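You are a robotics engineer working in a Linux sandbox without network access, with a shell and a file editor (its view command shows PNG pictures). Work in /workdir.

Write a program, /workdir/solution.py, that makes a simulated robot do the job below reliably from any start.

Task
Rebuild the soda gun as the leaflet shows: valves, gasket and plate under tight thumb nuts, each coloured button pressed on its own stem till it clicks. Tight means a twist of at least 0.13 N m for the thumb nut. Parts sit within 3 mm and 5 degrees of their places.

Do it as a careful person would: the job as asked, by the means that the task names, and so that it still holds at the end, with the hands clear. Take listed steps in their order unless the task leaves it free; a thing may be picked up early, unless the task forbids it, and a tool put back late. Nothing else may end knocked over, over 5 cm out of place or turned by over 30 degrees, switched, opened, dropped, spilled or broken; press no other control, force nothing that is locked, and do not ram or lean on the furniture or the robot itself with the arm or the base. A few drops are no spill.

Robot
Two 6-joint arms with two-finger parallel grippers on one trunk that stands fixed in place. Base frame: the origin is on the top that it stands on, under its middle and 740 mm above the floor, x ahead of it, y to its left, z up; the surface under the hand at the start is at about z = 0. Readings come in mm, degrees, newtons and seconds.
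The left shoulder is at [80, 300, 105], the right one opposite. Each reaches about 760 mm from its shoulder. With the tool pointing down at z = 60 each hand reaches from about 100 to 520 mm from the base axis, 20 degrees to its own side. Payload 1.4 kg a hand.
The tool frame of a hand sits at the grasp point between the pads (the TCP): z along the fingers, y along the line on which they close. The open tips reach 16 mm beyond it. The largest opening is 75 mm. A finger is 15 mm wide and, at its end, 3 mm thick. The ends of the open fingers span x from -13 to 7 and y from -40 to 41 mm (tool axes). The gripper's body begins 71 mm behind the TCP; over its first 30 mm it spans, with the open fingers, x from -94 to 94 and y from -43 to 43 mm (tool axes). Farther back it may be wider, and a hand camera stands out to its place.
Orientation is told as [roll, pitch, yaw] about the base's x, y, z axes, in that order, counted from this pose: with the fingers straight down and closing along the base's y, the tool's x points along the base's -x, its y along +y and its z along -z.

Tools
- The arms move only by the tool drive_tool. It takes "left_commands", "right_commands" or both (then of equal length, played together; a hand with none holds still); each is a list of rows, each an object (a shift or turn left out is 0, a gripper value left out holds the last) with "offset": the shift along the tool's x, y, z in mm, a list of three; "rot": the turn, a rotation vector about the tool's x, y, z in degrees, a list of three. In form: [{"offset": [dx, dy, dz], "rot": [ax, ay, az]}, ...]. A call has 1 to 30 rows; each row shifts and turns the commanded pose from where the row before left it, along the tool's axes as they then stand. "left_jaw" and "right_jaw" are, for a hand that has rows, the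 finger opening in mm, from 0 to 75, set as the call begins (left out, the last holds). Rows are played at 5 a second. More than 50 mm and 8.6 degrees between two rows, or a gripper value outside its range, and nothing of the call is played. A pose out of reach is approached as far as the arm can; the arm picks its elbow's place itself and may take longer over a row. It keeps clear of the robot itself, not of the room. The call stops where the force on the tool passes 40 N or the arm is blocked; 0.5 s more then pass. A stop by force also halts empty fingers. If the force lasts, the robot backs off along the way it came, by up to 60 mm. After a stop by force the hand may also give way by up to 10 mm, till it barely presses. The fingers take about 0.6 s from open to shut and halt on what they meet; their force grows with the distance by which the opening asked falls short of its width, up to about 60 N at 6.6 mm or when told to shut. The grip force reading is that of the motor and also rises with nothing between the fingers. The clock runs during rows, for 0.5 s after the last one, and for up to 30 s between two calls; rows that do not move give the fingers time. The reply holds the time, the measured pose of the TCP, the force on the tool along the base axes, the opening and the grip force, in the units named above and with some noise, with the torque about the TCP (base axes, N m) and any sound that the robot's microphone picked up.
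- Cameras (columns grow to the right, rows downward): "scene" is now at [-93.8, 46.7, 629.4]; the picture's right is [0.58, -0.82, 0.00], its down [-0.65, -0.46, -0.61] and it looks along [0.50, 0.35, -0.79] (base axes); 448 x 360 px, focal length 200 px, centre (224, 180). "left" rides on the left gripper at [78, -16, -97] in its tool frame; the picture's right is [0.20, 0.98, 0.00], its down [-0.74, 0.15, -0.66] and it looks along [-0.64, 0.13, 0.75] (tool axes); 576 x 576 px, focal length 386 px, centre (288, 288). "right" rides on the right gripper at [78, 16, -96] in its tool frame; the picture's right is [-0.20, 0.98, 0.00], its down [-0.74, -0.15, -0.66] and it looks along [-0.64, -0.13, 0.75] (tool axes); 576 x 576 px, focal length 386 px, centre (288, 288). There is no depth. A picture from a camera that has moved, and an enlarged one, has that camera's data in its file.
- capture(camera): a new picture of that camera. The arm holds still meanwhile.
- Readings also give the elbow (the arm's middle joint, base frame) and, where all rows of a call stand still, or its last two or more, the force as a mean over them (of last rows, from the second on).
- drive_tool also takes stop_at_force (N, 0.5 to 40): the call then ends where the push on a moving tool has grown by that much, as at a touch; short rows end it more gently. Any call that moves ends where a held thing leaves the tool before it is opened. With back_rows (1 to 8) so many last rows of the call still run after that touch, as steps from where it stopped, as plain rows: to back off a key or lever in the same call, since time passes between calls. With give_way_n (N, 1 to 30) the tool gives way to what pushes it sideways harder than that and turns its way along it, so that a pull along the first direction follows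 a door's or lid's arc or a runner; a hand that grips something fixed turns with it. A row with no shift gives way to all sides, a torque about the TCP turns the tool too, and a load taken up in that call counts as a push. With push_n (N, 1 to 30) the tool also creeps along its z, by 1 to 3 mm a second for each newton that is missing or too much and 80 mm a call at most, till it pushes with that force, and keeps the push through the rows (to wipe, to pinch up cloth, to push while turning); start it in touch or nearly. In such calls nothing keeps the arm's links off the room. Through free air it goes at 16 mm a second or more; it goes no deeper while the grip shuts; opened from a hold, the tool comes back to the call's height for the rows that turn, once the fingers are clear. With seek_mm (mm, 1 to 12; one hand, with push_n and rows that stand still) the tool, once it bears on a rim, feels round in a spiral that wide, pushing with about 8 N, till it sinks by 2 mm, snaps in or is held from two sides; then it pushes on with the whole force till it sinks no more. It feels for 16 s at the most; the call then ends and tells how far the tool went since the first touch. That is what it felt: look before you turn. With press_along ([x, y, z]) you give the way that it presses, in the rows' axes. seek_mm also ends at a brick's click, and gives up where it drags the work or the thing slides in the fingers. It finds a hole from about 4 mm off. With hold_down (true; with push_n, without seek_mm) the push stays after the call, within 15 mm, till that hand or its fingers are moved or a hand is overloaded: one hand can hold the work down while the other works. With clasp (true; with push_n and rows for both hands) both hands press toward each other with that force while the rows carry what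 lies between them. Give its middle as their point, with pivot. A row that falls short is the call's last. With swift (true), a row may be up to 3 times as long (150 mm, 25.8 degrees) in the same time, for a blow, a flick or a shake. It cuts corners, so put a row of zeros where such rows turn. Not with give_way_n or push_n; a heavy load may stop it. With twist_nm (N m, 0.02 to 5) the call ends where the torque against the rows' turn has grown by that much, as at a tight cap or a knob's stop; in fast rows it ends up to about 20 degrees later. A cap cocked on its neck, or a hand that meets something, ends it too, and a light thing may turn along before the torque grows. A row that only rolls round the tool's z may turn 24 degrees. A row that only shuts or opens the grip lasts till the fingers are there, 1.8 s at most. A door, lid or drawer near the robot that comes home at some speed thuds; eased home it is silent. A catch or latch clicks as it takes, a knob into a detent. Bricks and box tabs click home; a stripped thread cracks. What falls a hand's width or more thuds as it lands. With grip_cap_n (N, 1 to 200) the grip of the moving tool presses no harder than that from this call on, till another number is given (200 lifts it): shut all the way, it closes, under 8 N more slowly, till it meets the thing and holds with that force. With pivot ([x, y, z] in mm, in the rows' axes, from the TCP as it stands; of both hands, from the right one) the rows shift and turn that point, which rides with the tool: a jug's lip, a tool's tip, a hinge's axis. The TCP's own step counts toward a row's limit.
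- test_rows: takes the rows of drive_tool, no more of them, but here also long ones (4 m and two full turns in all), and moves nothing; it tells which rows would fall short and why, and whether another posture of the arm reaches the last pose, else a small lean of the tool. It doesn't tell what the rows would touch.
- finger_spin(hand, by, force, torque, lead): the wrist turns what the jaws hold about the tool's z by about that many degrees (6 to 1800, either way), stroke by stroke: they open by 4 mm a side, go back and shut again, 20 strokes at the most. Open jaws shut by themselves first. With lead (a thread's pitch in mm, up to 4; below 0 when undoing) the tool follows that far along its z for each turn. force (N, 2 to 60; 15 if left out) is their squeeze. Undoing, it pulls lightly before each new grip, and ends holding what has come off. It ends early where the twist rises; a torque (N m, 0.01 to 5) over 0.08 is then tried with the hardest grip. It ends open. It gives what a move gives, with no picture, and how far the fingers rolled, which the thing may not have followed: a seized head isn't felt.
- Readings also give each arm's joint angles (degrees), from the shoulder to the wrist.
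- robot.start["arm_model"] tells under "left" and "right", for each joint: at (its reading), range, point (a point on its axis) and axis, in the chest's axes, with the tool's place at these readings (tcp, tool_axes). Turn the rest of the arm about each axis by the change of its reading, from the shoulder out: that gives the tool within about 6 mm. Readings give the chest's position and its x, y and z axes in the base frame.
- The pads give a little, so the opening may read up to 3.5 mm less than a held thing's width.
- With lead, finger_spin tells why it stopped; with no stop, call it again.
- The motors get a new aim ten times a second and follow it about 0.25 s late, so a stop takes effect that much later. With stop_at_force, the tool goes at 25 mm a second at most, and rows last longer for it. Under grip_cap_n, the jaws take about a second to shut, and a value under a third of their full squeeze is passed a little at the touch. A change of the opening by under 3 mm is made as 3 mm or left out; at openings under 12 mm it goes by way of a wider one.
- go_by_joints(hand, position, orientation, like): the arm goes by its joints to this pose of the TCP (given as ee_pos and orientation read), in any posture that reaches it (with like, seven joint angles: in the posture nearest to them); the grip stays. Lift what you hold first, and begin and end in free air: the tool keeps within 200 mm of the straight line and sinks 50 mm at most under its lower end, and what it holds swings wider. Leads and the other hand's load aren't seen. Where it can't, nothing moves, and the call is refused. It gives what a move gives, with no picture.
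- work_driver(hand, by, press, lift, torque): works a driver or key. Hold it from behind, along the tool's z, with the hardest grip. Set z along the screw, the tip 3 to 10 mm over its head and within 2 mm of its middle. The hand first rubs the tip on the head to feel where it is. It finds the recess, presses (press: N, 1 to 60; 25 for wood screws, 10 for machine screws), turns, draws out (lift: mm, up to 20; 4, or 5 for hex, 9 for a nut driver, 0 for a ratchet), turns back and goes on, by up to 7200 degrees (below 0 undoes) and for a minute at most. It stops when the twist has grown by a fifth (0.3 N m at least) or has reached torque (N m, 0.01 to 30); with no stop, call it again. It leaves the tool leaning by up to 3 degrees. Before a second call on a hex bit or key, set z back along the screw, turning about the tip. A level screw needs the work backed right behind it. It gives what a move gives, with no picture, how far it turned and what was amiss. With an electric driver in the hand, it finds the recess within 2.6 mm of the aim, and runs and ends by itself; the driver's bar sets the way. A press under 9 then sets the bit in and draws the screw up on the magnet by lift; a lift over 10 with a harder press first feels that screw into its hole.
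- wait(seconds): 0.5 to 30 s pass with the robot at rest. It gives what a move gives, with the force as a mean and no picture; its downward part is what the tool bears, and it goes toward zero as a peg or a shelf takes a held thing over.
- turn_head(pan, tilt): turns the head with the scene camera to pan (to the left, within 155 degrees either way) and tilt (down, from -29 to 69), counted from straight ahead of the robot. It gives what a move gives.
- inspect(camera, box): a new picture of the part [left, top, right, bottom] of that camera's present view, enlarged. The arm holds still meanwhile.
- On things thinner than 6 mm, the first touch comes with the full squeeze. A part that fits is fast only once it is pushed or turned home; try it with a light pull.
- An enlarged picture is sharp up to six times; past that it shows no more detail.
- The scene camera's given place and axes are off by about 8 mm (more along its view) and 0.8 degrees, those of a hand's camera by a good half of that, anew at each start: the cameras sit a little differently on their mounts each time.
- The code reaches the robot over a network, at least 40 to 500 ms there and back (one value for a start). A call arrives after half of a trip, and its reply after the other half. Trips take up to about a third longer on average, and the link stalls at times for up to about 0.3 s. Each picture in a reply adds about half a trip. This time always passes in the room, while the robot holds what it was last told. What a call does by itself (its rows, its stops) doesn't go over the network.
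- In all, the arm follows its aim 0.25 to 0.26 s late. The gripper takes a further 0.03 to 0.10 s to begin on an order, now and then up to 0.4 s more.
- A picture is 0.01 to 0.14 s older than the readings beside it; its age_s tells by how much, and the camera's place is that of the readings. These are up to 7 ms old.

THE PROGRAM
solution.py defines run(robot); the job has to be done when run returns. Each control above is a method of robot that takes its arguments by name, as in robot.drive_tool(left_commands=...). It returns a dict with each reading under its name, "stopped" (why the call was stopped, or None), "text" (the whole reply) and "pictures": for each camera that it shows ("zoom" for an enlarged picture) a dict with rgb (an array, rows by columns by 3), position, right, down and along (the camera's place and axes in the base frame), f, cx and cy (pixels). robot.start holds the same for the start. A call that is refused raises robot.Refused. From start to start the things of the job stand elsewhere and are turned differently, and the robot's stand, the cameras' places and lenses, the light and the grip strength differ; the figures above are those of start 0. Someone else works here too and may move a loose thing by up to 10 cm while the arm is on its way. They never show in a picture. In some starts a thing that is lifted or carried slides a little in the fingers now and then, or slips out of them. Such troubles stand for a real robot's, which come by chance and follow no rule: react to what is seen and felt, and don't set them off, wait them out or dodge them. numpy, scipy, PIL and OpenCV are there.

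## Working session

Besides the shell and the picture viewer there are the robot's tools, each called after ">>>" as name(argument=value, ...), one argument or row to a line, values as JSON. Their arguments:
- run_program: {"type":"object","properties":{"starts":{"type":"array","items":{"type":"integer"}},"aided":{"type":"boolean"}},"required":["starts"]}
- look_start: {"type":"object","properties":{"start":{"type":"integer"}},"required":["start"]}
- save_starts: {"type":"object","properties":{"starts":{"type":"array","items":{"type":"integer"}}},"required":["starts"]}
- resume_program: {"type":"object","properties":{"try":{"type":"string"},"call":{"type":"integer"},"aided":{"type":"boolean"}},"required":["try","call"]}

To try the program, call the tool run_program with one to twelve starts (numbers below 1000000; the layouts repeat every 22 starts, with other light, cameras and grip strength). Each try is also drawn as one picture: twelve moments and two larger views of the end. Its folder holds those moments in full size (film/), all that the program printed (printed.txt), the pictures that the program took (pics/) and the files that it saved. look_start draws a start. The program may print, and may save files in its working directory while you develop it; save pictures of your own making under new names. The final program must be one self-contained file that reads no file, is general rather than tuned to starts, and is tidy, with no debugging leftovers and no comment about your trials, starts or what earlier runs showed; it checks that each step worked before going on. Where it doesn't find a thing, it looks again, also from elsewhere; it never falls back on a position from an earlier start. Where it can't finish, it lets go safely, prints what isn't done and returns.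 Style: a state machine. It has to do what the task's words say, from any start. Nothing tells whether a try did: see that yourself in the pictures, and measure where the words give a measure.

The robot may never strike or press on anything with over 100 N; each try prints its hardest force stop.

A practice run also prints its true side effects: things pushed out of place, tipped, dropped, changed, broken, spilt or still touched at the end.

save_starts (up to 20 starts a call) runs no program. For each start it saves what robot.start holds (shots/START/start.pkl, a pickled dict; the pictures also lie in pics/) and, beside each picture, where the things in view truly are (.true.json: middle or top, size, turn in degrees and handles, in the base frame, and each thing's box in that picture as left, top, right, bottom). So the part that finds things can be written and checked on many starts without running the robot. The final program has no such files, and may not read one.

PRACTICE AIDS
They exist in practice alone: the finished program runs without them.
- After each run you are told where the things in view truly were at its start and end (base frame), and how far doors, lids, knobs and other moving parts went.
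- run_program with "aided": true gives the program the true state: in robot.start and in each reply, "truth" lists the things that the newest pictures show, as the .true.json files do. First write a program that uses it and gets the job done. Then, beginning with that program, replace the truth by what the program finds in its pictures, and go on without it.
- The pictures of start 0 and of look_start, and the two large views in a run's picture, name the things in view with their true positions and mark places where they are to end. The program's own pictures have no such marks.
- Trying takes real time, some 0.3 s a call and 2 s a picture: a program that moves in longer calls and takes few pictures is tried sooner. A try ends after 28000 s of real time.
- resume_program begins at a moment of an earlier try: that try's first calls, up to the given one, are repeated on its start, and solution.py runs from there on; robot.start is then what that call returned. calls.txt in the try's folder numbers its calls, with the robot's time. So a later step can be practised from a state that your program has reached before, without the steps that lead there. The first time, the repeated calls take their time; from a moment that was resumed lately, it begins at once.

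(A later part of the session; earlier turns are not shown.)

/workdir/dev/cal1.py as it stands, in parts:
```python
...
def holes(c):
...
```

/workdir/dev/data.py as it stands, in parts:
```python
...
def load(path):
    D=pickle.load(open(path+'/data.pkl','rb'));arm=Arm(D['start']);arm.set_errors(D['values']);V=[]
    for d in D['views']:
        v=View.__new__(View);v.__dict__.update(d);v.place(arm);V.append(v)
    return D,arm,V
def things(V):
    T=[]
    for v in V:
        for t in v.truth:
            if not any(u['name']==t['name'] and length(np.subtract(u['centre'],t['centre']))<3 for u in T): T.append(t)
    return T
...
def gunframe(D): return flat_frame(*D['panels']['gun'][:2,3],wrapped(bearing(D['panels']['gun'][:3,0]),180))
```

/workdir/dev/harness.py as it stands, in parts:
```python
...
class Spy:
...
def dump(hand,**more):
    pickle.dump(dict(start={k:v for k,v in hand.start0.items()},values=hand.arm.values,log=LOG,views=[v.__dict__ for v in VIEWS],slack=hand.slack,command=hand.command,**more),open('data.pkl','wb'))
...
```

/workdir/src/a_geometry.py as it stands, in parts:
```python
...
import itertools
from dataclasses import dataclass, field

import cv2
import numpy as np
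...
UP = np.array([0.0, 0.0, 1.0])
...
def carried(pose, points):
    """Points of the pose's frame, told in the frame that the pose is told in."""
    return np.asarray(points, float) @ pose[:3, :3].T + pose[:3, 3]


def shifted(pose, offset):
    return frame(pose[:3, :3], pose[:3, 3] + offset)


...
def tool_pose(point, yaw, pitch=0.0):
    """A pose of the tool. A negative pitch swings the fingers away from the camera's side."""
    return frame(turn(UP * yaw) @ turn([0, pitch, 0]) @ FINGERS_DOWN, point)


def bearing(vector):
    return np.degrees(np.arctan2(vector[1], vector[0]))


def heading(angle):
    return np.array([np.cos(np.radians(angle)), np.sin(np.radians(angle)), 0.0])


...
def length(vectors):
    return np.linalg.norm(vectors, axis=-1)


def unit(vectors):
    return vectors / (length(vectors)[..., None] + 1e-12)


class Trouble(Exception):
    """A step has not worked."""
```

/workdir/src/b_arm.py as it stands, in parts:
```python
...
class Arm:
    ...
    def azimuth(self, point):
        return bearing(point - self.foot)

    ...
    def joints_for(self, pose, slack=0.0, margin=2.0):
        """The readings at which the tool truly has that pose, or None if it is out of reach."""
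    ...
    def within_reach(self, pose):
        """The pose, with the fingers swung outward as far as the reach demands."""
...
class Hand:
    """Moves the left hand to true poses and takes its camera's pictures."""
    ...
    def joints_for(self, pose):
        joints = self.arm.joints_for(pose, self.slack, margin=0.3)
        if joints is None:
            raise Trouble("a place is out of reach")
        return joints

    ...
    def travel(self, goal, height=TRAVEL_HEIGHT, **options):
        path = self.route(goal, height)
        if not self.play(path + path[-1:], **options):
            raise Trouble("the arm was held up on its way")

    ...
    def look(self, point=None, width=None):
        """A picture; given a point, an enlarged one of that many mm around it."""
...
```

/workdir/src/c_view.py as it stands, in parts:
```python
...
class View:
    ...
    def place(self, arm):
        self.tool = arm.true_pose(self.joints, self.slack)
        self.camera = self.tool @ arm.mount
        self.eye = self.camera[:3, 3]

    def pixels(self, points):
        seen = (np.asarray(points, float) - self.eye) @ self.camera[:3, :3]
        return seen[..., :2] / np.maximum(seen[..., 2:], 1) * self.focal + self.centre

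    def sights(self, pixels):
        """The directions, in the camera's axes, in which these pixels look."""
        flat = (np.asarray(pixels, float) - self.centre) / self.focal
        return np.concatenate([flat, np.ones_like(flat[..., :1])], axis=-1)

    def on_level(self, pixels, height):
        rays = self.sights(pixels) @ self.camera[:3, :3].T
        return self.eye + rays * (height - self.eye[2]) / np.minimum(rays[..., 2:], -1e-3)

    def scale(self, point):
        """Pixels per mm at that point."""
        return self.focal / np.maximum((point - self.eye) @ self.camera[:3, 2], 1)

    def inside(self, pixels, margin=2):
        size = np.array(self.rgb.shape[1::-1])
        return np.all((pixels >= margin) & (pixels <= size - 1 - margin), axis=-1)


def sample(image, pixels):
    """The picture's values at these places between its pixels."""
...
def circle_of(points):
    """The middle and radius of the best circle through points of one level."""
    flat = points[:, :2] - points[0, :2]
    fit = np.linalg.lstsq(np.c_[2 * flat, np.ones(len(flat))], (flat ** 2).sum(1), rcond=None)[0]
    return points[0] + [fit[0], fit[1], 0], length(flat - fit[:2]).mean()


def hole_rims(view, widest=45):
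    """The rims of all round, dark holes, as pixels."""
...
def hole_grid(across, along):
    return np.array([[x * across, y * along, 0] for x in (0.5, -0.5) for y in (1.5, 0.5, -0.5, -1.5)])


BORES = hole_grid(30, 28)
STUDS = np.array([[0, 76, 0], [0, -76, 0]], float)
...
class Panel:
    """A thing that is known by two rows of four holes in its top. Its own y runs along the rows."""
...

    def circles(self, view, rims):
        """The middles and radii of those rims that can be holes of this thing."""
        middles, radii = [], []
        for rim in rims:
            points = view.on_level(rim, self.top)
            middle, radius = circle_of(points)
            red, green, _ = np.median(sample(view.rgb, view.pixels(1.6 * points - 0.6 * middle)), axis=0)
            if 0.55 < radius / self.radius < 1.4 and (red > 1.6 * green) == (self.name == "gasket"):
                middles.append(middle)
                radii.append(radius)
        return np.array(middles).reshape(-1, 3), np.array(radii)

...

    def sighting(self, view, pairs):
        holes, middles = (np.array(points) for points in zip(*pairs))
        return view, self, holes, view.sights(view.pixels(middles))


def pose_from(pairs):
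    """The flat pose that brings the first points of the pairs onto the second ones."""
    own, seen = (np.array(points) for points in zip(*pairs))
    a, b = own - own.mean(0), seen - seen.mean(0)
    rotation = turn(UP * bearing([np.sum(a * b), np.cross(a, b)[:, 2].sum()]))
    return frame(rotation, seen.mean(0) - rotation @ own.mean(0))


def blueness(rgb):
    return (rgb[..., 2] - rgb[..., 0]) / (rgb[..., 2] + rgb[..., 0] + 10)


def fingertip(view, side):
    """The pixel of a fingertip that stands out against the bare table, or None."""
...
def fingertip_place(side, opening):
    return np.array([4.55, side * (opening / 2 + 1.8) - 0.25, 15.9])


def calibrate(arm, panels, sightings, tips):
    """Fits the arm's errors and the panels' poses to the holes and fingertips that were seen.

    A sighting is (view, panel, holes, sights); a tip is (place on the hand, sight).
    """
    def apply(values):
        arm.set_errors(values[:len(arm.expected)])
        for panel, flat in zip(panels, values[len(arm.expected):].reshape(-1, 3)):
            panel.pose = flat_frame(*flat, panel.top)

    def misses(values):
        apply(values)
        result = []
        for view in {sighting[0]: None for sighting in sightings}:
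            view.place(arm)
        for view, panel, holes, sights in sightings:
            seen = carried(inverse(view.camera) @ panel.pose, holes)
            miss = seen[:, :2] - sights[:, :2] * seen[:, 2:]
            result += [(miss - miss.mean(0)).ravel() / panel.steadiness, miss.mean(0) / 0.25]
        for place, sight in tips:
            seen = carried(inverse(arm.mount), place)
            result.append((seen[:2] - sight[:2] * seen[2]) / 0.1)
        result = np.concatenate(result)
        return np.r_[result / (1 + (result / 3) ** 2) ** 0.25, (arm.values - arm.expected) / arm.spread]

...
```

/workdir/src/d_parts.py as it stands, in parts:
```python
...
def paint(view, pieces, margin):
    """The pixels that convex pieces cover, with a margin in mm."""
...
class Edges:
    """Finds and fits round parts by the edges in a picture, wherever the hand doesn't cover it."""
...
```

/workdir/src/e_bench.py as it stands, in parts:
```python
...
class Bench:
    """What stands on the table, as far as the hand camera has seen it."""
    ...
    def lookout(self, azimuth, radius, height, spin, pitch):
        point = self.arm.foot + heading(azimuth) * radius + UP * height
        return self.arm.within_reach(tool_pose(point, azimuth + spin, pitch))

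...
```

```bash
cd /workdir; cat dev/lib.py dev/data.py dev/harness.py dev/x1.py dev/x2.py dev/build.sh dev/mont.py dev/t8.py
```

```text
import glob,pickle,sys,os,warnings,time,json
os.chdir('/workdir')
for _f in sorted(glob.glob('/workdir/src/[a-y]_*.py')): exec(compile(open(_f).read(),_f,'exec'))
np.set_printoptions(precision=2,suppress=True,linewidth=200)
from mont import mont
from lib import *
def load(path):
    D=pickle.load(open(path+'/data.pkl','rb'));arm=Arm(D['start']);arm.set_errors(D['values']);V=[]
    for d in D['views']:
        v=View.__new__(View);v.__dict__.update(d);v.place(arm);V.append(v)
    return D,arm,V
def things(V):
    T=[]
    for v in V:
        for t in v.truth:
            if not any(u['name']==t['name'] and length(np.subtract(u['centre'],t['centre']))<3 for u in T): T.append(t)
    return T
def overlay(v,items,size=None,crop=None):
    im=np.ascontiguousarray((255*(v.rgb[:,:,::-1]/255.)**.75).astype(np.uint8));E=Edges(v)
    k=1
    if crop is not None:
        c=v.pixels(crop[0]);h=crop[1]*v.scale(crop[0])/2;k=size/2/h;M=np.array([[k,0,size/2-k*c[0]],[0,k,size/2-k*c[1]]]);im=cv2.warpAffine(im,M,(size,size),flags=cv2.INTER_CUBIC);fr=cv2.warpAffine(E.free.astype(np.uint8),M,(size,size))
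    else: M=np.eye(3)[:2];fr=E.free.astype(np.uint8)
    cv2.drawContours(im,cv2.findContours(fr,cv2.RETR_LIST,cv2.CHAIN_APPROX_NONE)[0],-1,(255,128,0),1)
    for sh,p in items:
        for u in E.outline(sh,p)[1]@M[:,:2].T+M[:,2]: cv2.circle(im,(int(u[0]*16),int(u[1]*16)),16,(0,255,0),-1,cv2.LINE_AA,4)
    return im
def oldviews(path,arm):
    O=pickle.load(open(path+'/data.pkl','rb'));W=[]
    for _,cam,r,*li in O['pics']:
        if cam[:4]!='left': continue
        c=list(r['pictures'].values())[0] if 'pictures' in r else r;q=arm.solve(camera_pose(c)@inverse(arm.given_mount));W.append(View(c,arm,q,0,(O['log'][li[0]][3]['left_opening'] if li else 75)))
    return W
def gunframe(D): return flat_frame(*D['panels']['gun'][:2,3],wrapped(bearing(D['panels']['gun'][:3,0]),180))
# ---- dev harness
import pickle, time, os
np.set_printoptions(precision=2,suppress=True,linewidth=220)
LOG=[];VIEWS=[];NCALL=[0];TRUTH=[[]]
class Spy:
    def __init__(s,robot): s.r=robot; s.start=robot.start; s.Refused=robot.Refused
    def __getattr__(s,name):
        f=getattr(s.r,name)
        def call(**k):
            r=f(**k); NCALL[0]+=1
            if 'truth' in r: TRUTH[0]=r['truth']
            LOG.append((NCALL[0],name,k,{a:b for a,b in r.items() if a!='pictures'})); return r
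        return call
_look=Hand.look
def _spylook(self,*a,**k):
    v=_look(self,*a,**k); v.call=NCALL[0]; v.truth=TRUTH[0]; VIEWS.append(v); return v
Hand.look=_spylook
def extra(r): return [l for l in r['text'].split('\n') if not l.startswith(('left_','right_','time','chest','head','left joints allow','stops so far'))]
def show(hand,tag,ref=None):
    r=hand.reply;p=hand.pose
    print(NCALL[0],tag,'t',r['time'],'at',(p[:3,3] if ref is None else p[:3,3]-ref[:3,3]),'' if ref is None else turn_of(p[:3,:3]@ref[:3,:3].T).round(1),'F',r['left_ft_force'],'jaw',r['left_opening'],r['left_gripper_force'],extra(r) or '')
def dump(hand,**more):
    pickle.dump(dict(start={k:v for k,v in hand.start0.items()},values=hand.arm.values,log=LOG,views=[v.__dict__ for v in VIEWS],slack=hand.slack,command=hand.command,**more),open('data.pkl','wb'))
def restore(robot,path,ck='ck'):
    D=pickle.load(open('/workdir/runs/'+path+'/data.pkl','rb'))
    class S: start=D['start']
    hand=Hand(S); hand.robot=Spy(robot); hand.robot.start=D['start']; hand.start0=D['start']; hand.arm.set_errors(D['values'])
    c=D[ck]; NCALL[0]=c['call']; r=[l[3] for l in D['log'] if l[0]<=c['call'] and 'left_ee_pos' in l[3]][-1]
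    hand.note(r,c['command']); hand.slack=c['slack']
    b=Bench(hand)
    for p in b.panels: p.pose=D['panels'].get(p.name)
    return hand,b,D
def gunframe(b): return flat_frame(*b.gun.pose[:2,3],wrapped(bearing(b.gun.pose[:3,0]),180))
def world(b,p,gx=360): return carried(gunframe(b),np.subtract(p,[gx,280,0]))
def run(robot):
    hand=Hand(Spy(robot)); hand.start0=robot.start; b=Bench(hand); t0=time.time()
    try:
        b.calibrate()
        print('calls',NCALL[0],'real',time.time()-t0,[sum(s[1] is p for s in b.sightings) for p in b.panels],[len(t) for t in b.tips.values()],np.median(np.abs(b.fit.fun))*1.48)
        print(hand.arm.values[[0,1,2,3,4,5,7,8,9,10,11,24,25,26]],b.fit.x[27:])
        ck=dict(call=NCALL[0],slack=hand.slack,command=hand.command)
        g=b.gun.pose[:3,3]
        hand.travel(tool_pose([g[0]+20,g[1]-40,230],0,-35)); hand.look()
    finally:
        dump(hand,panels={p.name:p.pose for p in b.panels},tips=getattr(b,'tips',None),ck=ck)
def settle(hand,goal,tol=0.25,n=6,gain=1.0):
    for i in range(n):
        e=hand.joints_for(goal)-hand.joints
        print('   s',hand.pose[:3,3]-goal[:3,3],'e',e,'cmd-q',hand.command-hand.joints)
        if length((hand.pose-goal)[:2,3])<tol: break
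        hand.play([hand.command+e*gain]*2)
def run(robot):
    hand,b,D=restore(robot,'009_start0'); G=gunframe(b)
    try:
        for k,xy in enumerate(((196,496),(240,532))):
            p=world(b,[*xy,0]); yaw=hand.arm.azimuth(p)
            grasp=tool_pose(p+UP*39,yaw)
            hand.travel(shifted(grasp,UP*25),left_jaw=25); show(hand,'look',grasp); hand.look(p+UP*18,50)
            hand.move(grasp,step=10); settle(hand,grasp,.5,3); show(hand,'grasp',grasp); hand.look(p+UP*18,50)
            hand.jaw(0,rest=6,grip_cap_n=40); show(hand,'shut',grasp); hand.look(p+UP*18,50)
            hold=inverse(hand.pose)@frame(None,hand.pose[:3,3]*[1,1,0])
            bore=carried(G,BORES[k]+UP*66); goal=frame(None,bore)@inverse(hold@frame(turn(UP*0)))
            goal=tool_pose(bore+UP*hand.pose[2,3],0)
            hand.travel(shifted(goal,UP*3)); show(hand,'above',goal); settle(hand,shifted(goal,UP*3)); hand.look(bore+UP*10,50)
            if k==0:
                for z in (-3,-8,-14,-20):
                    ok=hand.move(shifted(goal,UP*z),step=2,stop_at_force=8); show(hand,'down',goal); hand.look(bore+UP*10,50)
                    if not ok: break
            if k==1 or not ok:
                hand.play([hand.command]*5,push_n=10,seek_mm=3); show(hand,'seek',goal); hand.look(bore+UP*10,50)
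            hand.play([hand.command]*10,push_n=12); show(hand,'push',goal); hand.look(bore+UP*10,50)
            hand.jaw(16); show(hand,'open',goal)
            hand.move(shifted(goal,UP*10)); show(hand,'up',goal); hand.look(bore+UP*10,50)
    finally:
        dump(hand,panels={p.name:p.pose for p in b.panels})
#!/bin/bash
cd /workdir; cat src/[a-y]_*.py dev/harness.py "$@" > solution.py; python3 -m py_compile solution.py && rm -rf __pycache__
import sys,cv2,numpy as np
def mont(ims,cols,size=None,labels=None):
    out=[]
    for i,a in enumerate(ims):
        if size: a=cv2.resize(a,(size,int(size*a.shape[0]/a.shape[1])),interpolation=cv2.INTER_AREA if size<a.shape[1] else cv2.INTER_CUBIC)
        a=a.copy()
        if labels: cv2.putText(a,str(labels[i]),(4,18),0,0.55,(0,255,255),1)
        out.append(a)
    H=max(a.shape[0] for a in out);W=max(a.shape[1] for a in out)
    out=[np.pad(a,((0,H-a.shape[0]),(0,W-a.shape[1]),(0,0))) for a in out]
    while len(out)%cols: out.append(np.zeros_like(out[0]))
    return np.vstack([np.hstack(out[i:i+cols]) for i in range(0,len(out),cols)])
if __name__=='__main__':
    o,cols,size=sys.argv[1],int(sys.argv[2]),int(sys.argv[3]); fs=sys.argv[4:]
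    cv2.imwrite(o,mont([cv2.imread(f) for f in fs],cols,size,[f.split('/')[-1][:-4] for f in fs]))
from data import *
for p in sorted(glob.glob('runs/009_*')):
    D,arm,V=load(p);T=things(V)
    P=[t for t in T if t['name'] in('valve spool','thumb nut') or t['name'].endswith(' button')]
    print(p,len(P),' '.join('%s(%d,%d%s)'%(t['name'][:3],*t['centre'][:2],'' if t['tilt']==0 and t['centre'][2] in(7,10,19) else ',z%d t%d'%(t['centre'][2],t['tilt'])) for t in sorted(P,key=lambda t:t['name'])))
```

View /workdir/start0/pics/000_scene.png

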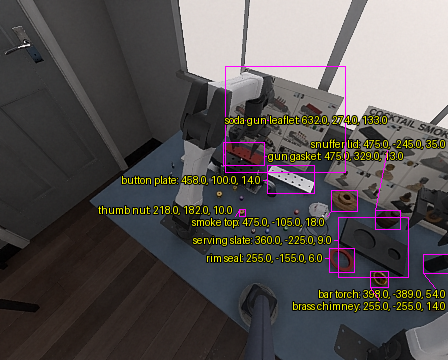

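```bash
cd /workdir; export OMP_NUM_THREADS=1; python3 dev/t8.py; cat dev/x3.py; ls runs/009_start0 runs/009_start0/pics | head -60; python3 - <<'E'
import json
d=json.load(open('/workdir/shots/0/pics/000_scene.true.json')) if False else None
import glob
print(glob.glob('/workdir/shots/0/**',recursive=True))
E
```

```text
runs/009_start0 18 blu(209,75) bro(182,113) gre(253,28) ora(471,570) pur(271,214) red(332,21) thu(218,182) thu(233,289) val(417,306) val(502,554) val(485,513) val(141,223) val(412,589) val(196,496) val(166,494) val(240,532) whi(271,359) yel(295,259)
runs/009_start1 18 blu(135,342) bro(220,380) gre(443,205) ora(233,596) pur(158,122) red(152,199) thu(290,245) thu(234,273) val(481,534) val(307,189) val(480,454) val(271,142) val(275,187) val(246,224) val(187,339) val(333,574) whi(168,258) yel(314,60)
runs/009_start17 18 blu(230,147) bro(201,210) gre(160,455) ora(359,570) pur(150,84) red(192,81) thu(105,136) thu(342,142) val(365,360) val(372,230,z5 t90) val(247,287) val(199,370) val(199,407) val(231,396) val(178,534) val(359,516,z24 t0) whi(212,537) yel(285,75)
runs/009_start2 17 blu(367,39) bro(215,409) gre(208,345) pur(203,150) red(251,85) thu(119,55) thu(404,154) val(290,385) val(425,409) val(502,499) val(264,240) val(204,294) val(172,336) val(269,328) val(243,631) whi(126,517) yel(296,112)
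runs/009_start4 18 blu(197,377) bro(264,122) gre(278,411) ora(237,403) pur(226,274) red(132,226) thu(419,335) thu(234,208) val(423,415) val(306,292) val(275,206) val(215,321) val(424,598) val(209,485) val(297,585) val(485,463) whi(210,52) yel(272,245)
runs/009_start5 18 blu(194,66) bro(273,34) gre(365,606) ora(115,445) pur(269,258) red(203,380) thu(289,141) thu(224,302) val(500,489) val(283,201) val(227,229) val(255,436) val(232,482) val(207,339) val(444,608) val(318,580) whi(299,374) yel(238,167)
runs/009_start6 17 blu(368,71) bro(285,60) ora(103,466) pur(226,266) red(155,240) thu(143,306) thu(406,155) val(354,463,z24 t0) val(572,529) val(288,408) val(258,249) val(373,571) val(266,345) val(443,601) val(286,587) whi(252,408) yel(290,289)
runs/009_start8 18 blu(301,60) bro(278,182) gre(480,531) ora(277,304) pur(155,335) red(305,428) thu(324,142) thu(118,185) val(401,430) val(410,270) val(288,255) val(195,272) val(239,305) val(298,594) val(348,607) val(451,566) whi(170,408) yel(248,267)
def run(robot):
    hand,b,D=restore(robot,'009_start0'); G=gunframe(b)
    def cmd(): return hand.arm.true_pose(hand.command,hand.slack)
    try:
        goal=tool_pose(carried(G,[0,0,66+16]),0)
        hand.travel(shifted(goal,UP*15),left_jaw=4)
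        for ax in range(3):
            o=[]
            base=hand.arm.pose(hand.command);p0=read_pose(hand.reply)[:3,3]
            for d in (0.5,1,1.5,2,2.5,3,2.5,2,1.5,1,.5,0,-.5,-1,0):
                hand.play([hand.arm.solve(shifted(base,np.eye(3)[ax]*d))]*2); o.append(read_pose(hand.reply)[:3,3]-base[:3,3])
            print(ax,'\n',np.array(o).T.round(1))
        for z in (4,2,0,-2,-4,-8,-14,-20,-14,-8,-4,0,4,8):
            hand.play([hand.joints_for(shifted(goal,UP*z))]*4); print(z,(hand.pose-goal)[:3,3],hand.reply['left_mean force'],extra(hand.reply))
        for f in (2,4,8):
            hand.move(shifted(goal,UP*6),rest=2)
            hand.move(shifted(goal,-UP*10),step=1.5,rest=0,stop_at_force=f); print('stop',f,(hand.pose-goal)[:3,3],hand.reply['left_ft_force'],hand.reply['stopped'])
        hand.move(shifted(goal,UP*6),rest=2); print((hand.pose-goal)[:3,3])
        for f in (5,12):
            hand.move(shifted(goal,UP*1),rest=2)
            hand.play([hand.command]*10,push_n=f); print('push',f,(hand.pose-goal)[:3,3],hand.reply['left_ft_force'],hand.reply['time'],extra(hand.reply))
            hand.note(hand.robot.wait(seconds=2)); print('wait',(hand.pose-goal)[:3,3],hand.reply['left_ft_force'])
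            hand.play([hand.joints_for(shifted(hand.pose,UP*40))]*4); print('up40',(hand.pose-goal)[:3,3]); hand.command=hand.joints
        hand.move(shifted(goal,UP*1),rest=2)
        hand.play([hand.command]*10,push_n=12); hand.play([hand.command]*10,push_n=1); print('push12,1',(hand.pose-goal)[:3,3],hand.reply['left_ft_force'],hand.reply['time'])
        hand.play([hand.joints_for(shifted(hand.pose,UP*40))]*4); print('up40',(hand.pose-goal)[:3,3]); hand.command=hand.joints
    finally:
        dump(hand,panels={p.name:p.pose for p in b.panels})
runs/009_start0:
calls.txt
data.pkl
film
film.png
pics
printed.txt
solution.py

runs/009_start0/pics:
000_left.json
000_left.png
000_right.json
000_right.png
000_scene.json
000_scene.png
002_left.json
002_left.png
004_left.json
004_left.png
005_zoom.json
005_zoom.png
008_left.json
008_left.png
009_zoom.json
009_zoom.png
010_zoom.json
010_zoom.png
012_left.json
012_left.png
013_zoom.json
013_zoom.png
016_left.json
016_left.png
018_left.json
018_left.png
021_left.json
021_left.png
023_left.json
023_left.png
025_left.json
025_left.png
028_left.json
028_left.png
030_left.json
030_left.png
033_left.json
033_left.png
036_left.json
036_left.png
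039_left.json
039_left.png
041_left.json
041_left.png
044_left.json
044_left.png
046_left.json
046_left.png
049_left.json
049_left.png
['/workdir/shots/0/', '/workdir/shots/0/start.pkl', '/workdir/shots/0/pics', '/workdir/shots/0/pics/000_scene.png', '/workdir/shots/0/pics/000_left.json', '/workdir/shots/0/pics/000_left.png', '/workdir/shots/0/pics/000_scene.json', '/workdir/shots/0/pics/000_scene.true.json', '/workdir/shots/0/pics/000_right.true.json', '/workdir/shots/0/pics/000_right.png', '/workdir/shots/0/pics/000_left.true.json', '/workdir/shots/0/pics/000_right.json']
```

```bash
cd /workdir; export OMP_NUM_THREADS=1; python3 dev/mont.py out/a.png 5 380 $(ls runs/009_start6/pics/*_left.png | tail -n +2 | head -20) && echo ok
```

```text
ok
```

View /workdir/out/a.png

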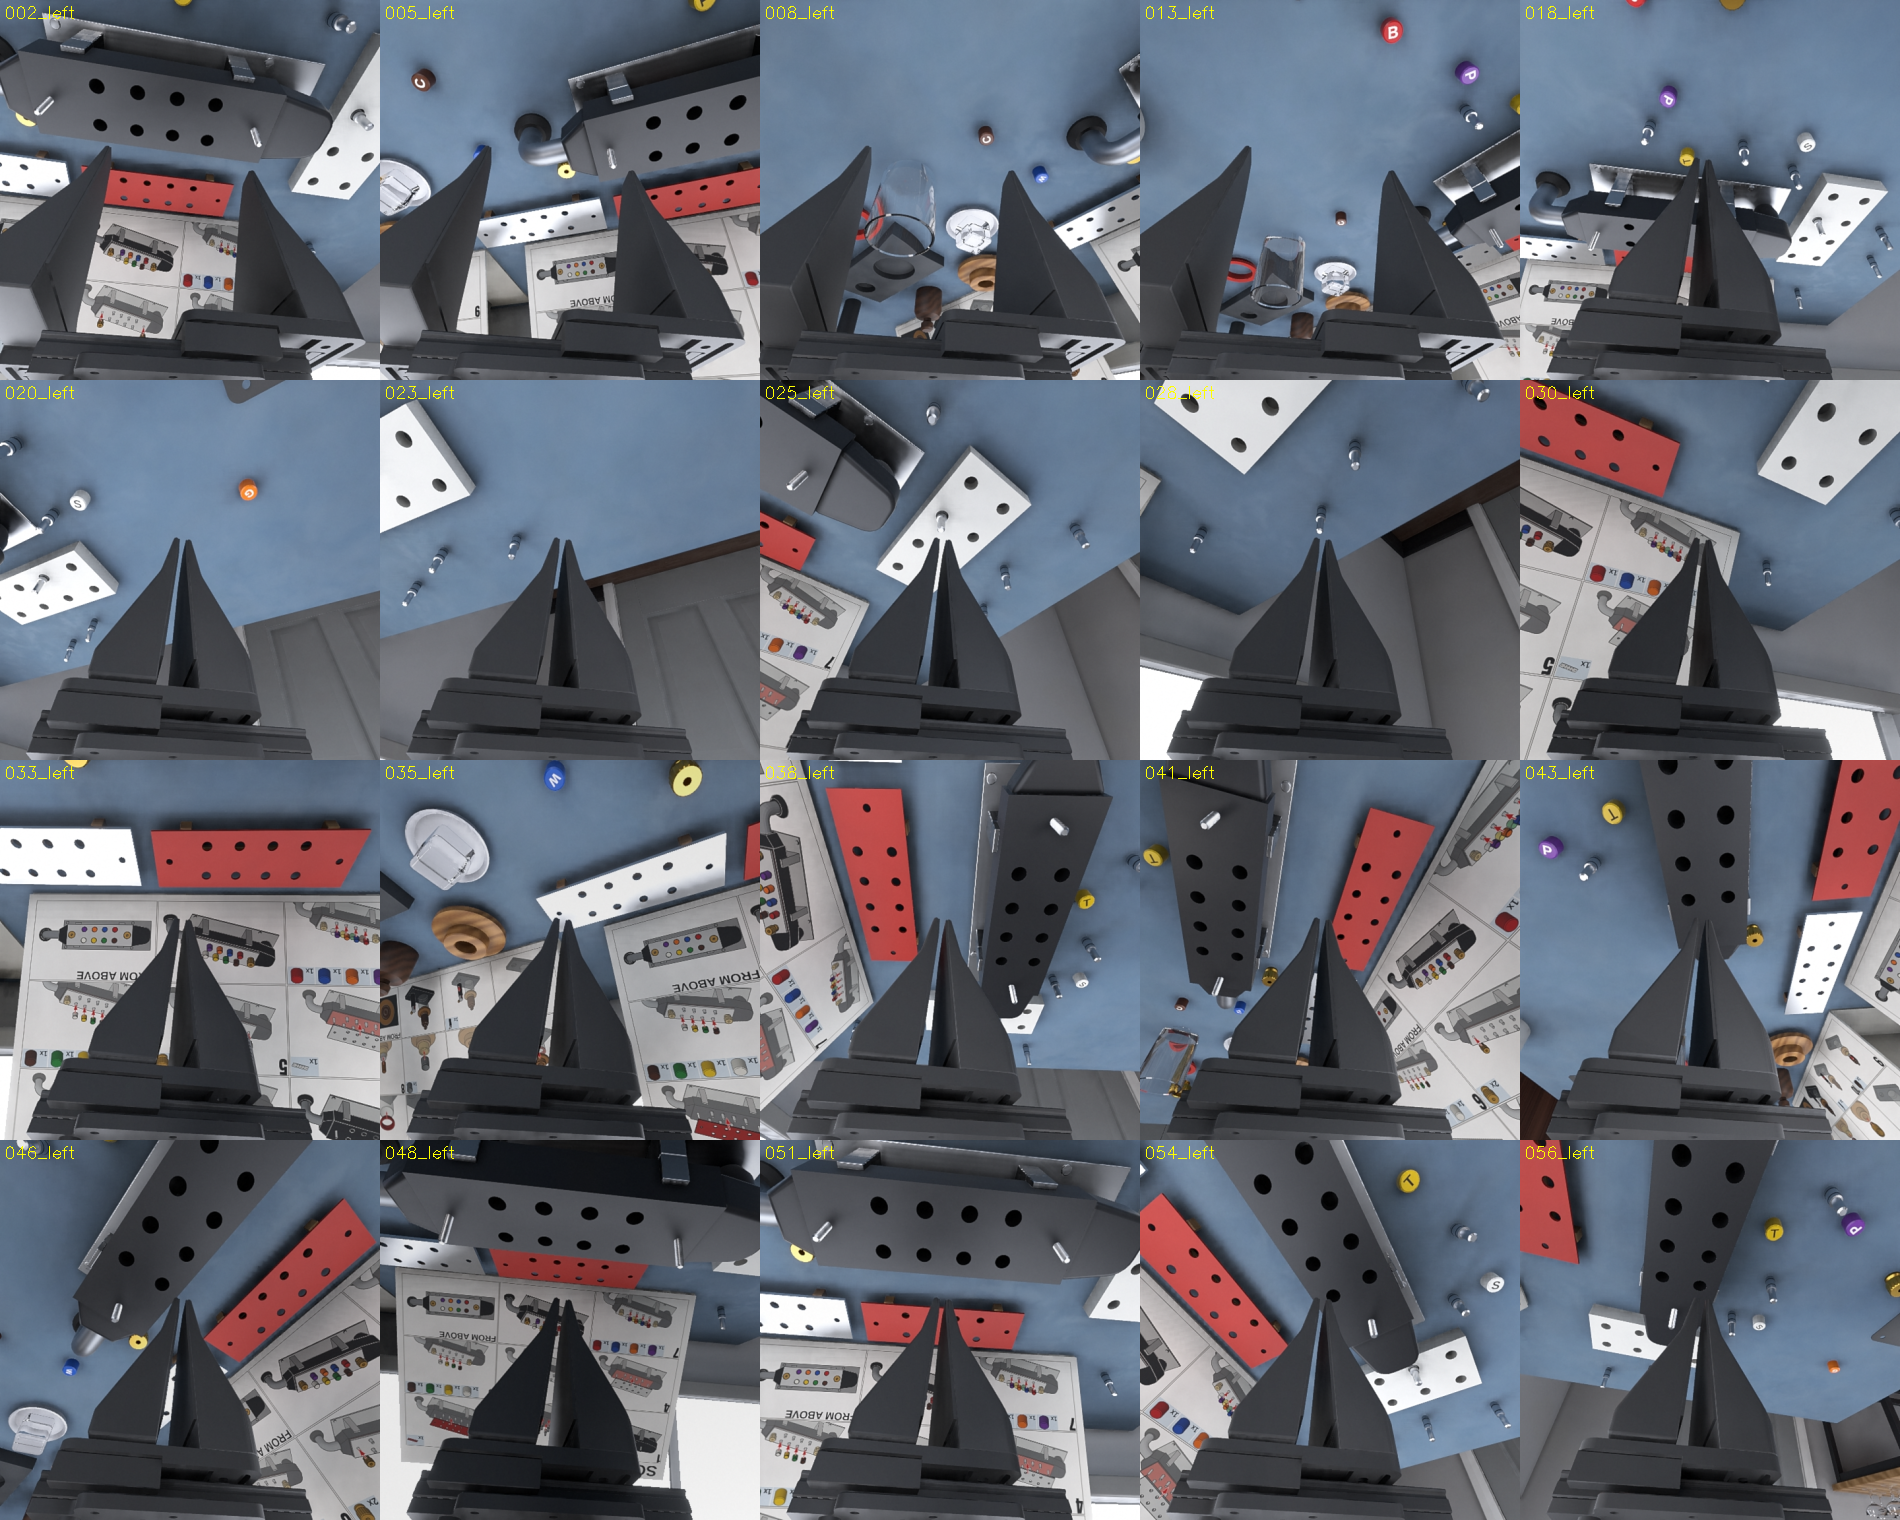

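```bash
cd /workdir; export OMP_NUM_THREADS=1; cat > dev/t1.py <<'E'
from data import *
import collections
S=collections.defaultdict(dict)
for n in range(20):
    for f in glob.glob(f'shots/{n}/pics/*.true.json'):
        d=json.load(open(f)); d=d if isinstance(d,list) else d.get('things',d)
        for t in d: S[t['name']][n]=t
for p in glob.glob('runs/009_*'):
    D,arm,V=load(p)
    for t in things(V): S[t['name']][int(p.split('start')[1])]=t
print(next(iter(S['soda gun leaflet'].values())))
for k,v in S.items():
    if 'button' in k and 'plate' not in k or k in('valve spool','thumb nut'): continue
    c=np.array([np.r_[t['centre'],t.get('turn',t.get('yaw',0))] for t in v.values()]); c[:,0]+=[50 if n in(17,19) else 0 for n in v]
    print(k,len(v),next(iter(v.values()))['size'],c.min(0),c.max(0))
E
python3 dev/t1.py
cat > dev/t2.py <<'E'
from data import *
D,arm,V=load('runs/009_start6');G=gunframe(D);off=G[:3,3]-[360,280,0]
xs,ys=np.meshgrid(np.arange(0,660,5),np.arange(-60,760,5),indexing='ij');P=np.dstack([xs,ys,0*xs+8.])+off
gun=[carried(G,list(itertools.product((-36,36),(-160,136),(0,66))))]
cnt=np.zeros(xs.shape)
for v in V:
    if v.focal>800: continue
    free=Edges(v).free&~paint(v,gun,2); px=v.pixels(P)
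    cnt+=(sample(free,px)>.9)&v.inside(px,15)&(v.scale(P)>1.15)&(length(P-v.eye)<330)
im=cv2.applyColorMap((np.minimum(cnt,5)*50).astype(np.uint8),cv2.COLORMAP_JET)[::-1,::-1];im=cv2.resize(im,None,fx=5,fy=5,interpolation=0)
for p in glob.glob('runs/009_*'):
    for t in things(load(p)[2]):
        if t['size'][0]<40 and t['size'][1]<40: cv2.circle(im,(int(760-t['centre'][1]),int(660-t['centre'][0])),4,(255,255,255),-1)
cv2.imwrite('out/a.png',im)
E
python3 dev/t2.py
```

```text
{'name': 'soda gun leaflet', 'centre': [632.0, 274.0, 133.0], 'size': [420.0, 193.0, 265.0], 'yaw': -90.0, 'tilt': 0, 'foot_top_z': [0.0, 265.0]}
gun gasket 20 [178.0, 57.0, 2.0] [452. 286.  13. -93.] [490. 351.  13. -85.]
button plate 20 [178.0, 57.0, 4.0] [ 458.   72.   14. -103.] [487. 136.  14. -83.]
bar torch 20 [50.0, 33.0, 108.0] [ 398. -389.   54.  -30.] [ 398. -389.   54.  -30.]
snuffer lid 20 [51.0, 51.0, 70.0] [ 475. -245.   35.  -90.] [ 475. -245.   35.  -90.]
serving slate 20 [180.0, 105.0, 18.0] [ 360. -225.    9.  -90.] [ 360. -225.    9.  -90.]
gasket rest 17 [130.0, 60.0, 12.0] [453. 286.   6. -93.] [490. 351.   6. -85.]
brass chimney 19 [38.0, 38.0, 28.0] [ 255. -255.   14.  -90.] [ 255. -255.   14.  -90.]
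valve holder 18 [75.0, 165.0, 18.0] [370. 483.   9. -94.] [387. 498.   9. -90.]
rim seal 16 [69.0, 69.0, 11.0] [ 255. -155.    6.  -90.] [ 255. -155.    6.  -90.]
soda gun leaflet 17 [420.0, 193.0, 265.0] [616. 240. 133. -92.] [633. 364. 133. -88.]
smoke top 17 [88.0, 88.0, 36.0] [ 475. -105.   18.  -90.] [ 475. -105.   18.  -90.]
plate rest 15 [130.0, 60.0, 12.0] [ 458.   72.    6. -103.] [487. 134.   6. -83.]
smoker leaflet 13 [420.0, 193.0, 265.0] [ 629. -225.  133.  -90.] [ 629. -225.  133.  -90.]
ice block 11 [36.0, 36.0, 36.0] [380. -45.  22. -78.] [380. -45.  22. -78.]
ice dish 10 [72.0, 70.0, 10.0] [380. -45.   5. -90.] [380. -45.   5. -90.]
rocks glass 9 [67.0, 67.0, 84.0] [270. -45.  42. -90.] [270. -45.  42. -90.]
```

View /workdir/out/a.png

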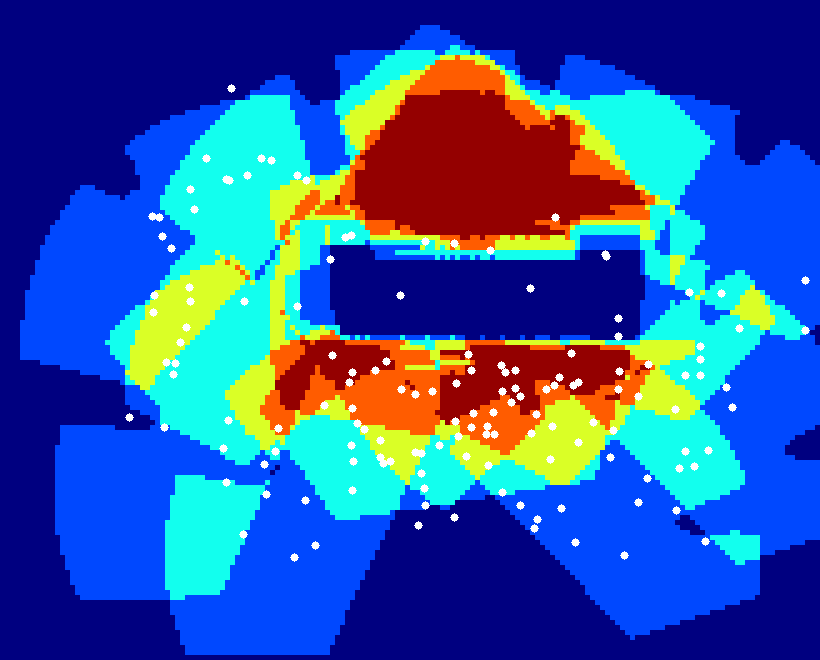

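```bash
cd /workdir; export OMP_NUM_THREADS=1; cat > dev/t2.py <<'E'
from data import *
D,arm,V=load('runs/009_start6');G=gunframe(D);off=G[:3,3]-[360,280,0]
class H: arm=arm
b=Bench(H)
xs,ys=np.meshgrid(np.arange(0,660,5),np.arange(-60,760,5),indexing='ij');P=np.dstack([xs,ys,0*xs+8.])
gun=[carried(G,list(itertools.product((-32,32),(-108,136),(15,66)))),carried(G,list(itertools.product((-12,12),(-108,-160),(0,60))))]
L=eval(sys.argv[1])
cnt=np.zeros(xs.shape);v=V[-3];v.opening=4
for l in L:
    p=b.lookout(*l);v.joints=arm.joints_for(p);v.place(arm)
    free=Edges(v).free&~paint(v,gun,2); px=v.pixels(P);top=v.pixels(P+UP*25)
    cnt+=(sample(free,px)>.9)&v.inside(px,12)&v.inside(top,5)&(sample(free,top)>.9)&(v.scale(P)>1.15)&(length(P-v.eye)<340)
im=cv2.applyColorMap((np.minimum(cnt,5)*50).astype(np.uint8),cv2.COLORMAP_JET)[::-1,::-1];im=cv2.resize(im,None,fx=5,fy=5,interpolation=0)
for p in glob.glob('runs/009_*'):
    for t in things(load(p)[2]):
        if t['size'][0]<40 and t['size'][1]<40: cv2.circle(im,(int(760-t['centre'][1]),int(660-t['centre'][0])),4,(255,255,255),-1)
cv2.imwrite('out/a.png',im);print(len(L))
E
python3 dev/t2.py "[(0,290,145,0,0),(-25,290,135,0,0),(-55,280,135,0,0),(-70,200,135,0,0),(-40,160,135,0,0),(0,150,135,-90,0),(0,150,135,0,0),(0,150,135,90,0),(45,160,135,0,0),(75,220,135,0,0),(60,320,135,0,0),(45,270,135,0,0),(20,270,135,0,0),(22,370,135,0,0),(44,400,135,0,-10),(27,450,140,0,-12),(8,400,135,0,-10),(-14,400,135,0,-10),(-34,400,135,0,-10),(-15,370,135,-80,0),(-8,370,135,90,0),(15,370,135,-90,0)]"
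```

```text
22
```

View /workdir/out/a.png

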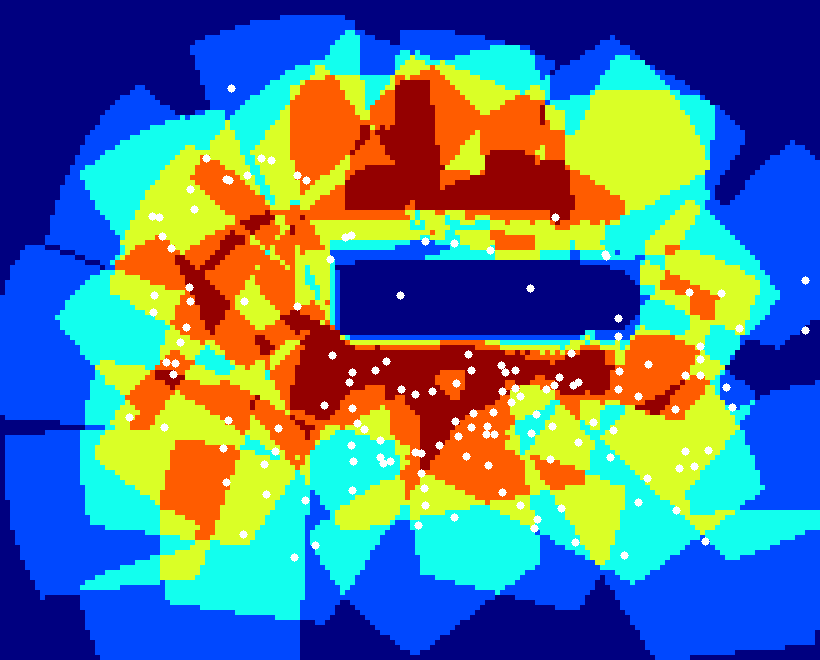

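```bash
cd /workdir; export OMP_NUM_THREADS=1; python3 - <<'E'
import re
p='src/c_view.py';s=open(p).read()
a=s.index('    def circles(self, view, rims):');b=s.index('    def sighting(self, view, pairs):')
s=s[:a]+'''    def circles(self, view):
        """The middles and radii of those rims in a picture that can be holes of this thing."""
        circles = []
        for rim in view.rims:
            points = view.on_level(rim, self.top)
            middle, radius = circle_of(points)
            red, green, _ = np.median(sample(view.rgb, view.pixels(1.6 * points - 0.6 * middle)), axis=0)
            if 0.55 < radius / self.radius < 1.4 and (red > 1.6 * green) == (self.name == "gasket"):
                circles.append([*middle, radius])
        return np.reshape(circles, (-1, 4))

    def discover(self, views, least=8, scale_error=0.17):
        """Pairs of a hole and where it is seen, if the pictures show enough of the pattern."""
        circles = np.concatenate([self.circles(view) for view in views])
        middles, radii = circles[:, :3], circles[:, 3]
        along, across = length(self.holes[1] - self.holes[2]), length(self.holes[2] - self.holes[6])
        gaps, best = length(middles[:, None] - middles), []
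        for a, b in np.argwhere(np.abs(np.log(gaps / along + 1e-9)) < scale_error):
            scale = gaps[a, b] / along
            for c in np.flatnonzero(np.abs(gaps[a] / across / scale - 1) < scale_error):
                ahead, aside = middles[b] - middles[a], middles[c] - middles[a]
                if np.cross(unit(ahead), unit(aside))[2] < 0.96:
                    continue
                grid = [middles[a] + i * ahead + j * aside for j in (0, 1) for i in (2, 1, 0, -1)]
                misses = length(np.array(grid)[:, None] - middles)[::1 if ahead[1] > 0 else -1]
                found = [(hole, miss.argmin()) for hole, miss in zip(self.holes, misses) if miss.min() < 3]
                size = np.median([radii[k] for _, k in found]) / self.radius / scale
                if len(found) > max(len(best), least - 1) and abs(np.log(size)) < 0.15:
                    best = [(hole, middles[k]) for hole, k in found]
        return best

    def recognise(self, view, within=3.0):
        """Pairs of a hole and where it is seen, for the holes that are about where they were."""
        middles = self.circles(view)[:, :3]
        gaps = length(middles[:, None] - carried(self.pose, self.holes))
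        return [(self.holes[gap.argmin()], middle)
                for middle, gap in zip(middles, gaps) if gap.min() < within]

'''+s[b:]
s=s.replace('''    def pixels(self, points):
        seen''','''    @cached_property
    def rims(self):
        return hole_rims(self)

    def pixels(self, points):
        seen''')
open(p,'w').write(s)
p='src/a_geometry.py';s=open(p).read()
s=s.replace("from dataclasses import dataclass, field\n","from dataclasses import dataclass, field\nfrom functools import cached_property\n")
open(p,'w').write(s)
E
cat > src/e_bench.py <<'E'
# ------------------------------------------------------------------------------------- bench

# Places to look over the table from: azimuth and radius from the arm's foot, height, and the
# hand's turn and pitch.
LOOKOUTS = [(0, 290, 145, 0, 0), (-25, 290, 135, 0, 0), (-55, 280, 135, 0, 0),
            (-70, 200, 135, 0, 0), (-40, 160, 135, 0, 0), (0, 150, 135, -90, 0),
            (0, 150, 135, 0, 0), (0, 150, 135, 90, 0), (45, 160, 135, 0, 0),
            (75, 220, 135, 0, 0), (60, 320, 135, 0, 0), (45, 270, 135, 0, 0),
            (20, 270, 135, 0, 0), (22, 370, 135, 0, 0), (44, 400, 135, 0, -10),
            (27, 450, 140, 0, -12), (8, 400, 135, 0, -10), (-14, 400, 135, 0, -10),
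            (-34, 400, 135, 0, -10), (-15, 370, 135, -80, 0), (15, 370, 135, -90, 0),
            (-8, 370, 135, 90, 0), (-5, 320, 215, 0, -20)]


class Bench:
    """What stands on the table, as far as the hand camera has seen it."""

    def __init__(self, hand):
        self.hand, self.arm = hand, hand.arm
        cover = np.r_[BORES, STUDS]
        self.gun = Panel("gun", BORES, 5.3, (60, 180), 66.0, 0.06)
        self.gasket = Panel("gasket", cover, 4.0, (57, 178), 14.5, 0.15)
        self.plate = Panel("plate", cover, 4.0, (57, 178), 16.0, 0.15)
        self.holder = Panel("holder", hole_grid(40, 42), 5.8, (75, 165), 18.0, 0.15)
        self.panels = [self.gun, self.gasket, self.plate, self.holder]

    def lookout(self, azimuth, radius, height, spin, pitch):
        point = self.arm.foot + heading(azimuth) * radius + UP * height
        return self.arm.within_reach(tool_pose(point, azimuth + spin, pitch))

    def facing(self, point, yaw, pitch):
        """A pose from which the point is seen a little beyond the fingertips."""
        pose = tool_pose(point, yaw, pitch)
        return self.arm.within_reach(shifted(pose, -pose[:3, :3] @ [22, -5, 66]))

    def calibrate(self):
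        """Looks over the table and calibrates the arm. Returns the pictures."""
        hand, views, sightings, tips = self.hand, [], [], {-1: [], 1: []}
        panels = [self.gun, self.gasket, self.plate]

        def look_from(pose):
            wanted = [side for side in tips if len(tips[side]) < 2]
            hand.travel(pose, height=130, left_jaw=75 if wanted else 4)
            view = hand.look()
            views.append(view)
            for panel in panels:
                pairs = panel.discover([view])
                if pairs:
                    panel.pose = pose_from(pairs)
                    sightings.append(panel.sighting(view, pairs))
            for side in wanted:
                place = fingertip_place(side, hand.opening)
                if blueness(sample(view.rgb, view.pixels(carried(view.tool, place + [8, 0, 8])))) > 0.08:
                    zoom = hand.look(carried(hand.pose, place), 40)
                    pixel = fingertip(zoom, side)
                    if pixel is not None:
                        tips[side].append((place, zoom.sights(pixel)))

        for place in LOOKOUTS:
            look_from(self.lookout(*place))
        if self.gun.pose is None:
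            raise Trouble("the gun is not to be seen")
        middle = self.gun.pose[:3, 3]
        for spin, pitch in ((-100, 0), (-55, 12), (0, -28), (0, 0), (55, 12), (100, -10)):
            look_from(self.facing(middle, self.arm.azimuth(middle) + spin, pitch))
        for _ in range(2):
            self.fit = calibrate(self.arm, sightings, tips[-1] + tips[1])
            for view in views:
                view.place(self.arm)
            sightings = [panel.sighting(view, panel.recognise(view))
                         for view, panel in itertools.product(views, panels)
                         if panel.pose is not None and len(panel.recognise(view)) >= 3]
        pairs = self.holder.discover(views, 5, 0.04)
        self.holder.pose = pose_from(pairs) if pairs else None
        self.tips, self.sightings = tips, sightings
        return views
E
python3 - <<'E'
p='/workdir/src/c_view.py';s=open(p).read()
s=s.replace("def calibrate(arm, panels, sightings, tips):","def calibrate(arm, sightings, tips):")
s=s.replace('''    def apply(values):
        arm.set_errors''','''    views, panels = (list(dict.fromkeys(sighting[k] for sighting in sightings)) for k in (0, 1))

    def apply(values):
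        arm.set_errors''')
s=s.replace("for view in {sighting[0]: None for sighting in sightings}:","for view in views:")
open(p,'w').write(s)
E
cat > dev/x1.py <<'E'
def run(robot):
    hand=Hand(Spy(robot)); hand.start0=robot.start; b=Bench(hand); t0=time.time();ck=None
    try:
        b.calibrate()
        print('calls',NCALL[0],'real %.0f'%(time.time()-t0),[sum(s[1] is p for s in b.sightings) for p in b.panels],[len(t) for t in b.tips.values()],'%.2f'%(np.median(np.abs(b.fit.fun))*1.48),b.holder.pose is not None)
        ck=dict(call=NCALL[0],slack=hand.slack,command=hand.command)
    finally:
        dump(hand,panels={p.name:p.pose for p in b.panels},tips=getattr(b,'tips',None),ck=ck)
E
cat > dev/t3.py <<'E'
from data import *
for p in sorted(glob.glob('runs/009_*')):
    D,arm,V=load(p);V=[v for v in V if v.focal<800]
    class H: arm=arm
    b=Bench(H);t=time.time()
    print(p,[sum(bool(q.discover([v])) for v in V) for q in b.panels[:3]],end=' ')
    pr=b.holder.discover(V,5,0.04);print(len(pr),pose_from(pr)[:3,3]-gunframe(D)[:3,3]+[360,280,0],bearing(pose_from(pr)[:3,0]),[(t['centre'],t['yaw']) for t in things(V) if 'holder' in t['name']],time.time()-t)
E
python3 dev/t3.py; dev/build.sh dev/x1.py
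```

```text
runs/009_start0 [6, 8, 2] 8 [369.4  495.02  18.  ] -89.7626828258828 [([370.0, 495.0, 9.0], -90.0)] 1.5237841606140137
runs/009_start1 [9, 7, 1] 8 [371.26 495.63  18.  ] 89.86337013950309 [([370.0, 495.0, 9.0], -90.0)] 1.3052661418914795
runs/009_start17 [4, 4, 3] 7 [390.38 498.44  18.  ] 85.54582823710058 [([337.0, 498.0, 9.0], -94.0)] 1.332655906677246
runs/009_start2 [5, 8, 3] 8 [368.48 495.16  18.  ] -89.62055989560766 [([370.0, 495.0, 9.0], -90.0)] 1.398787498474121
runs/009_start4 [6, 9, 4] 8 [367.75 494.92  18.  ] -89.3428847551168 [([370.0, 495.0, 9.0], -90.0)] 1.682849645614624
runs/009_start5 [6, 4, 4] 8 [368.92 495.78  18.  ] -89.70335831338156 [([370.0, 495.0, 9.0], -90.0)] 1.1806280612945557
runs/009_start6 [6, 8, 3] 7 [374.69 483.66  18.  ] 89.28608449569316 [([375.0, 483.0, 9.0], -91.0)] 1.4621753692626953
runs/009_start8 [6, 7, 3] 8 [369.24 495.09  18.  ] 90.15280720789403 [([370.0, 495.0, 9.0], -90.0)] 1.2944464683532715
```

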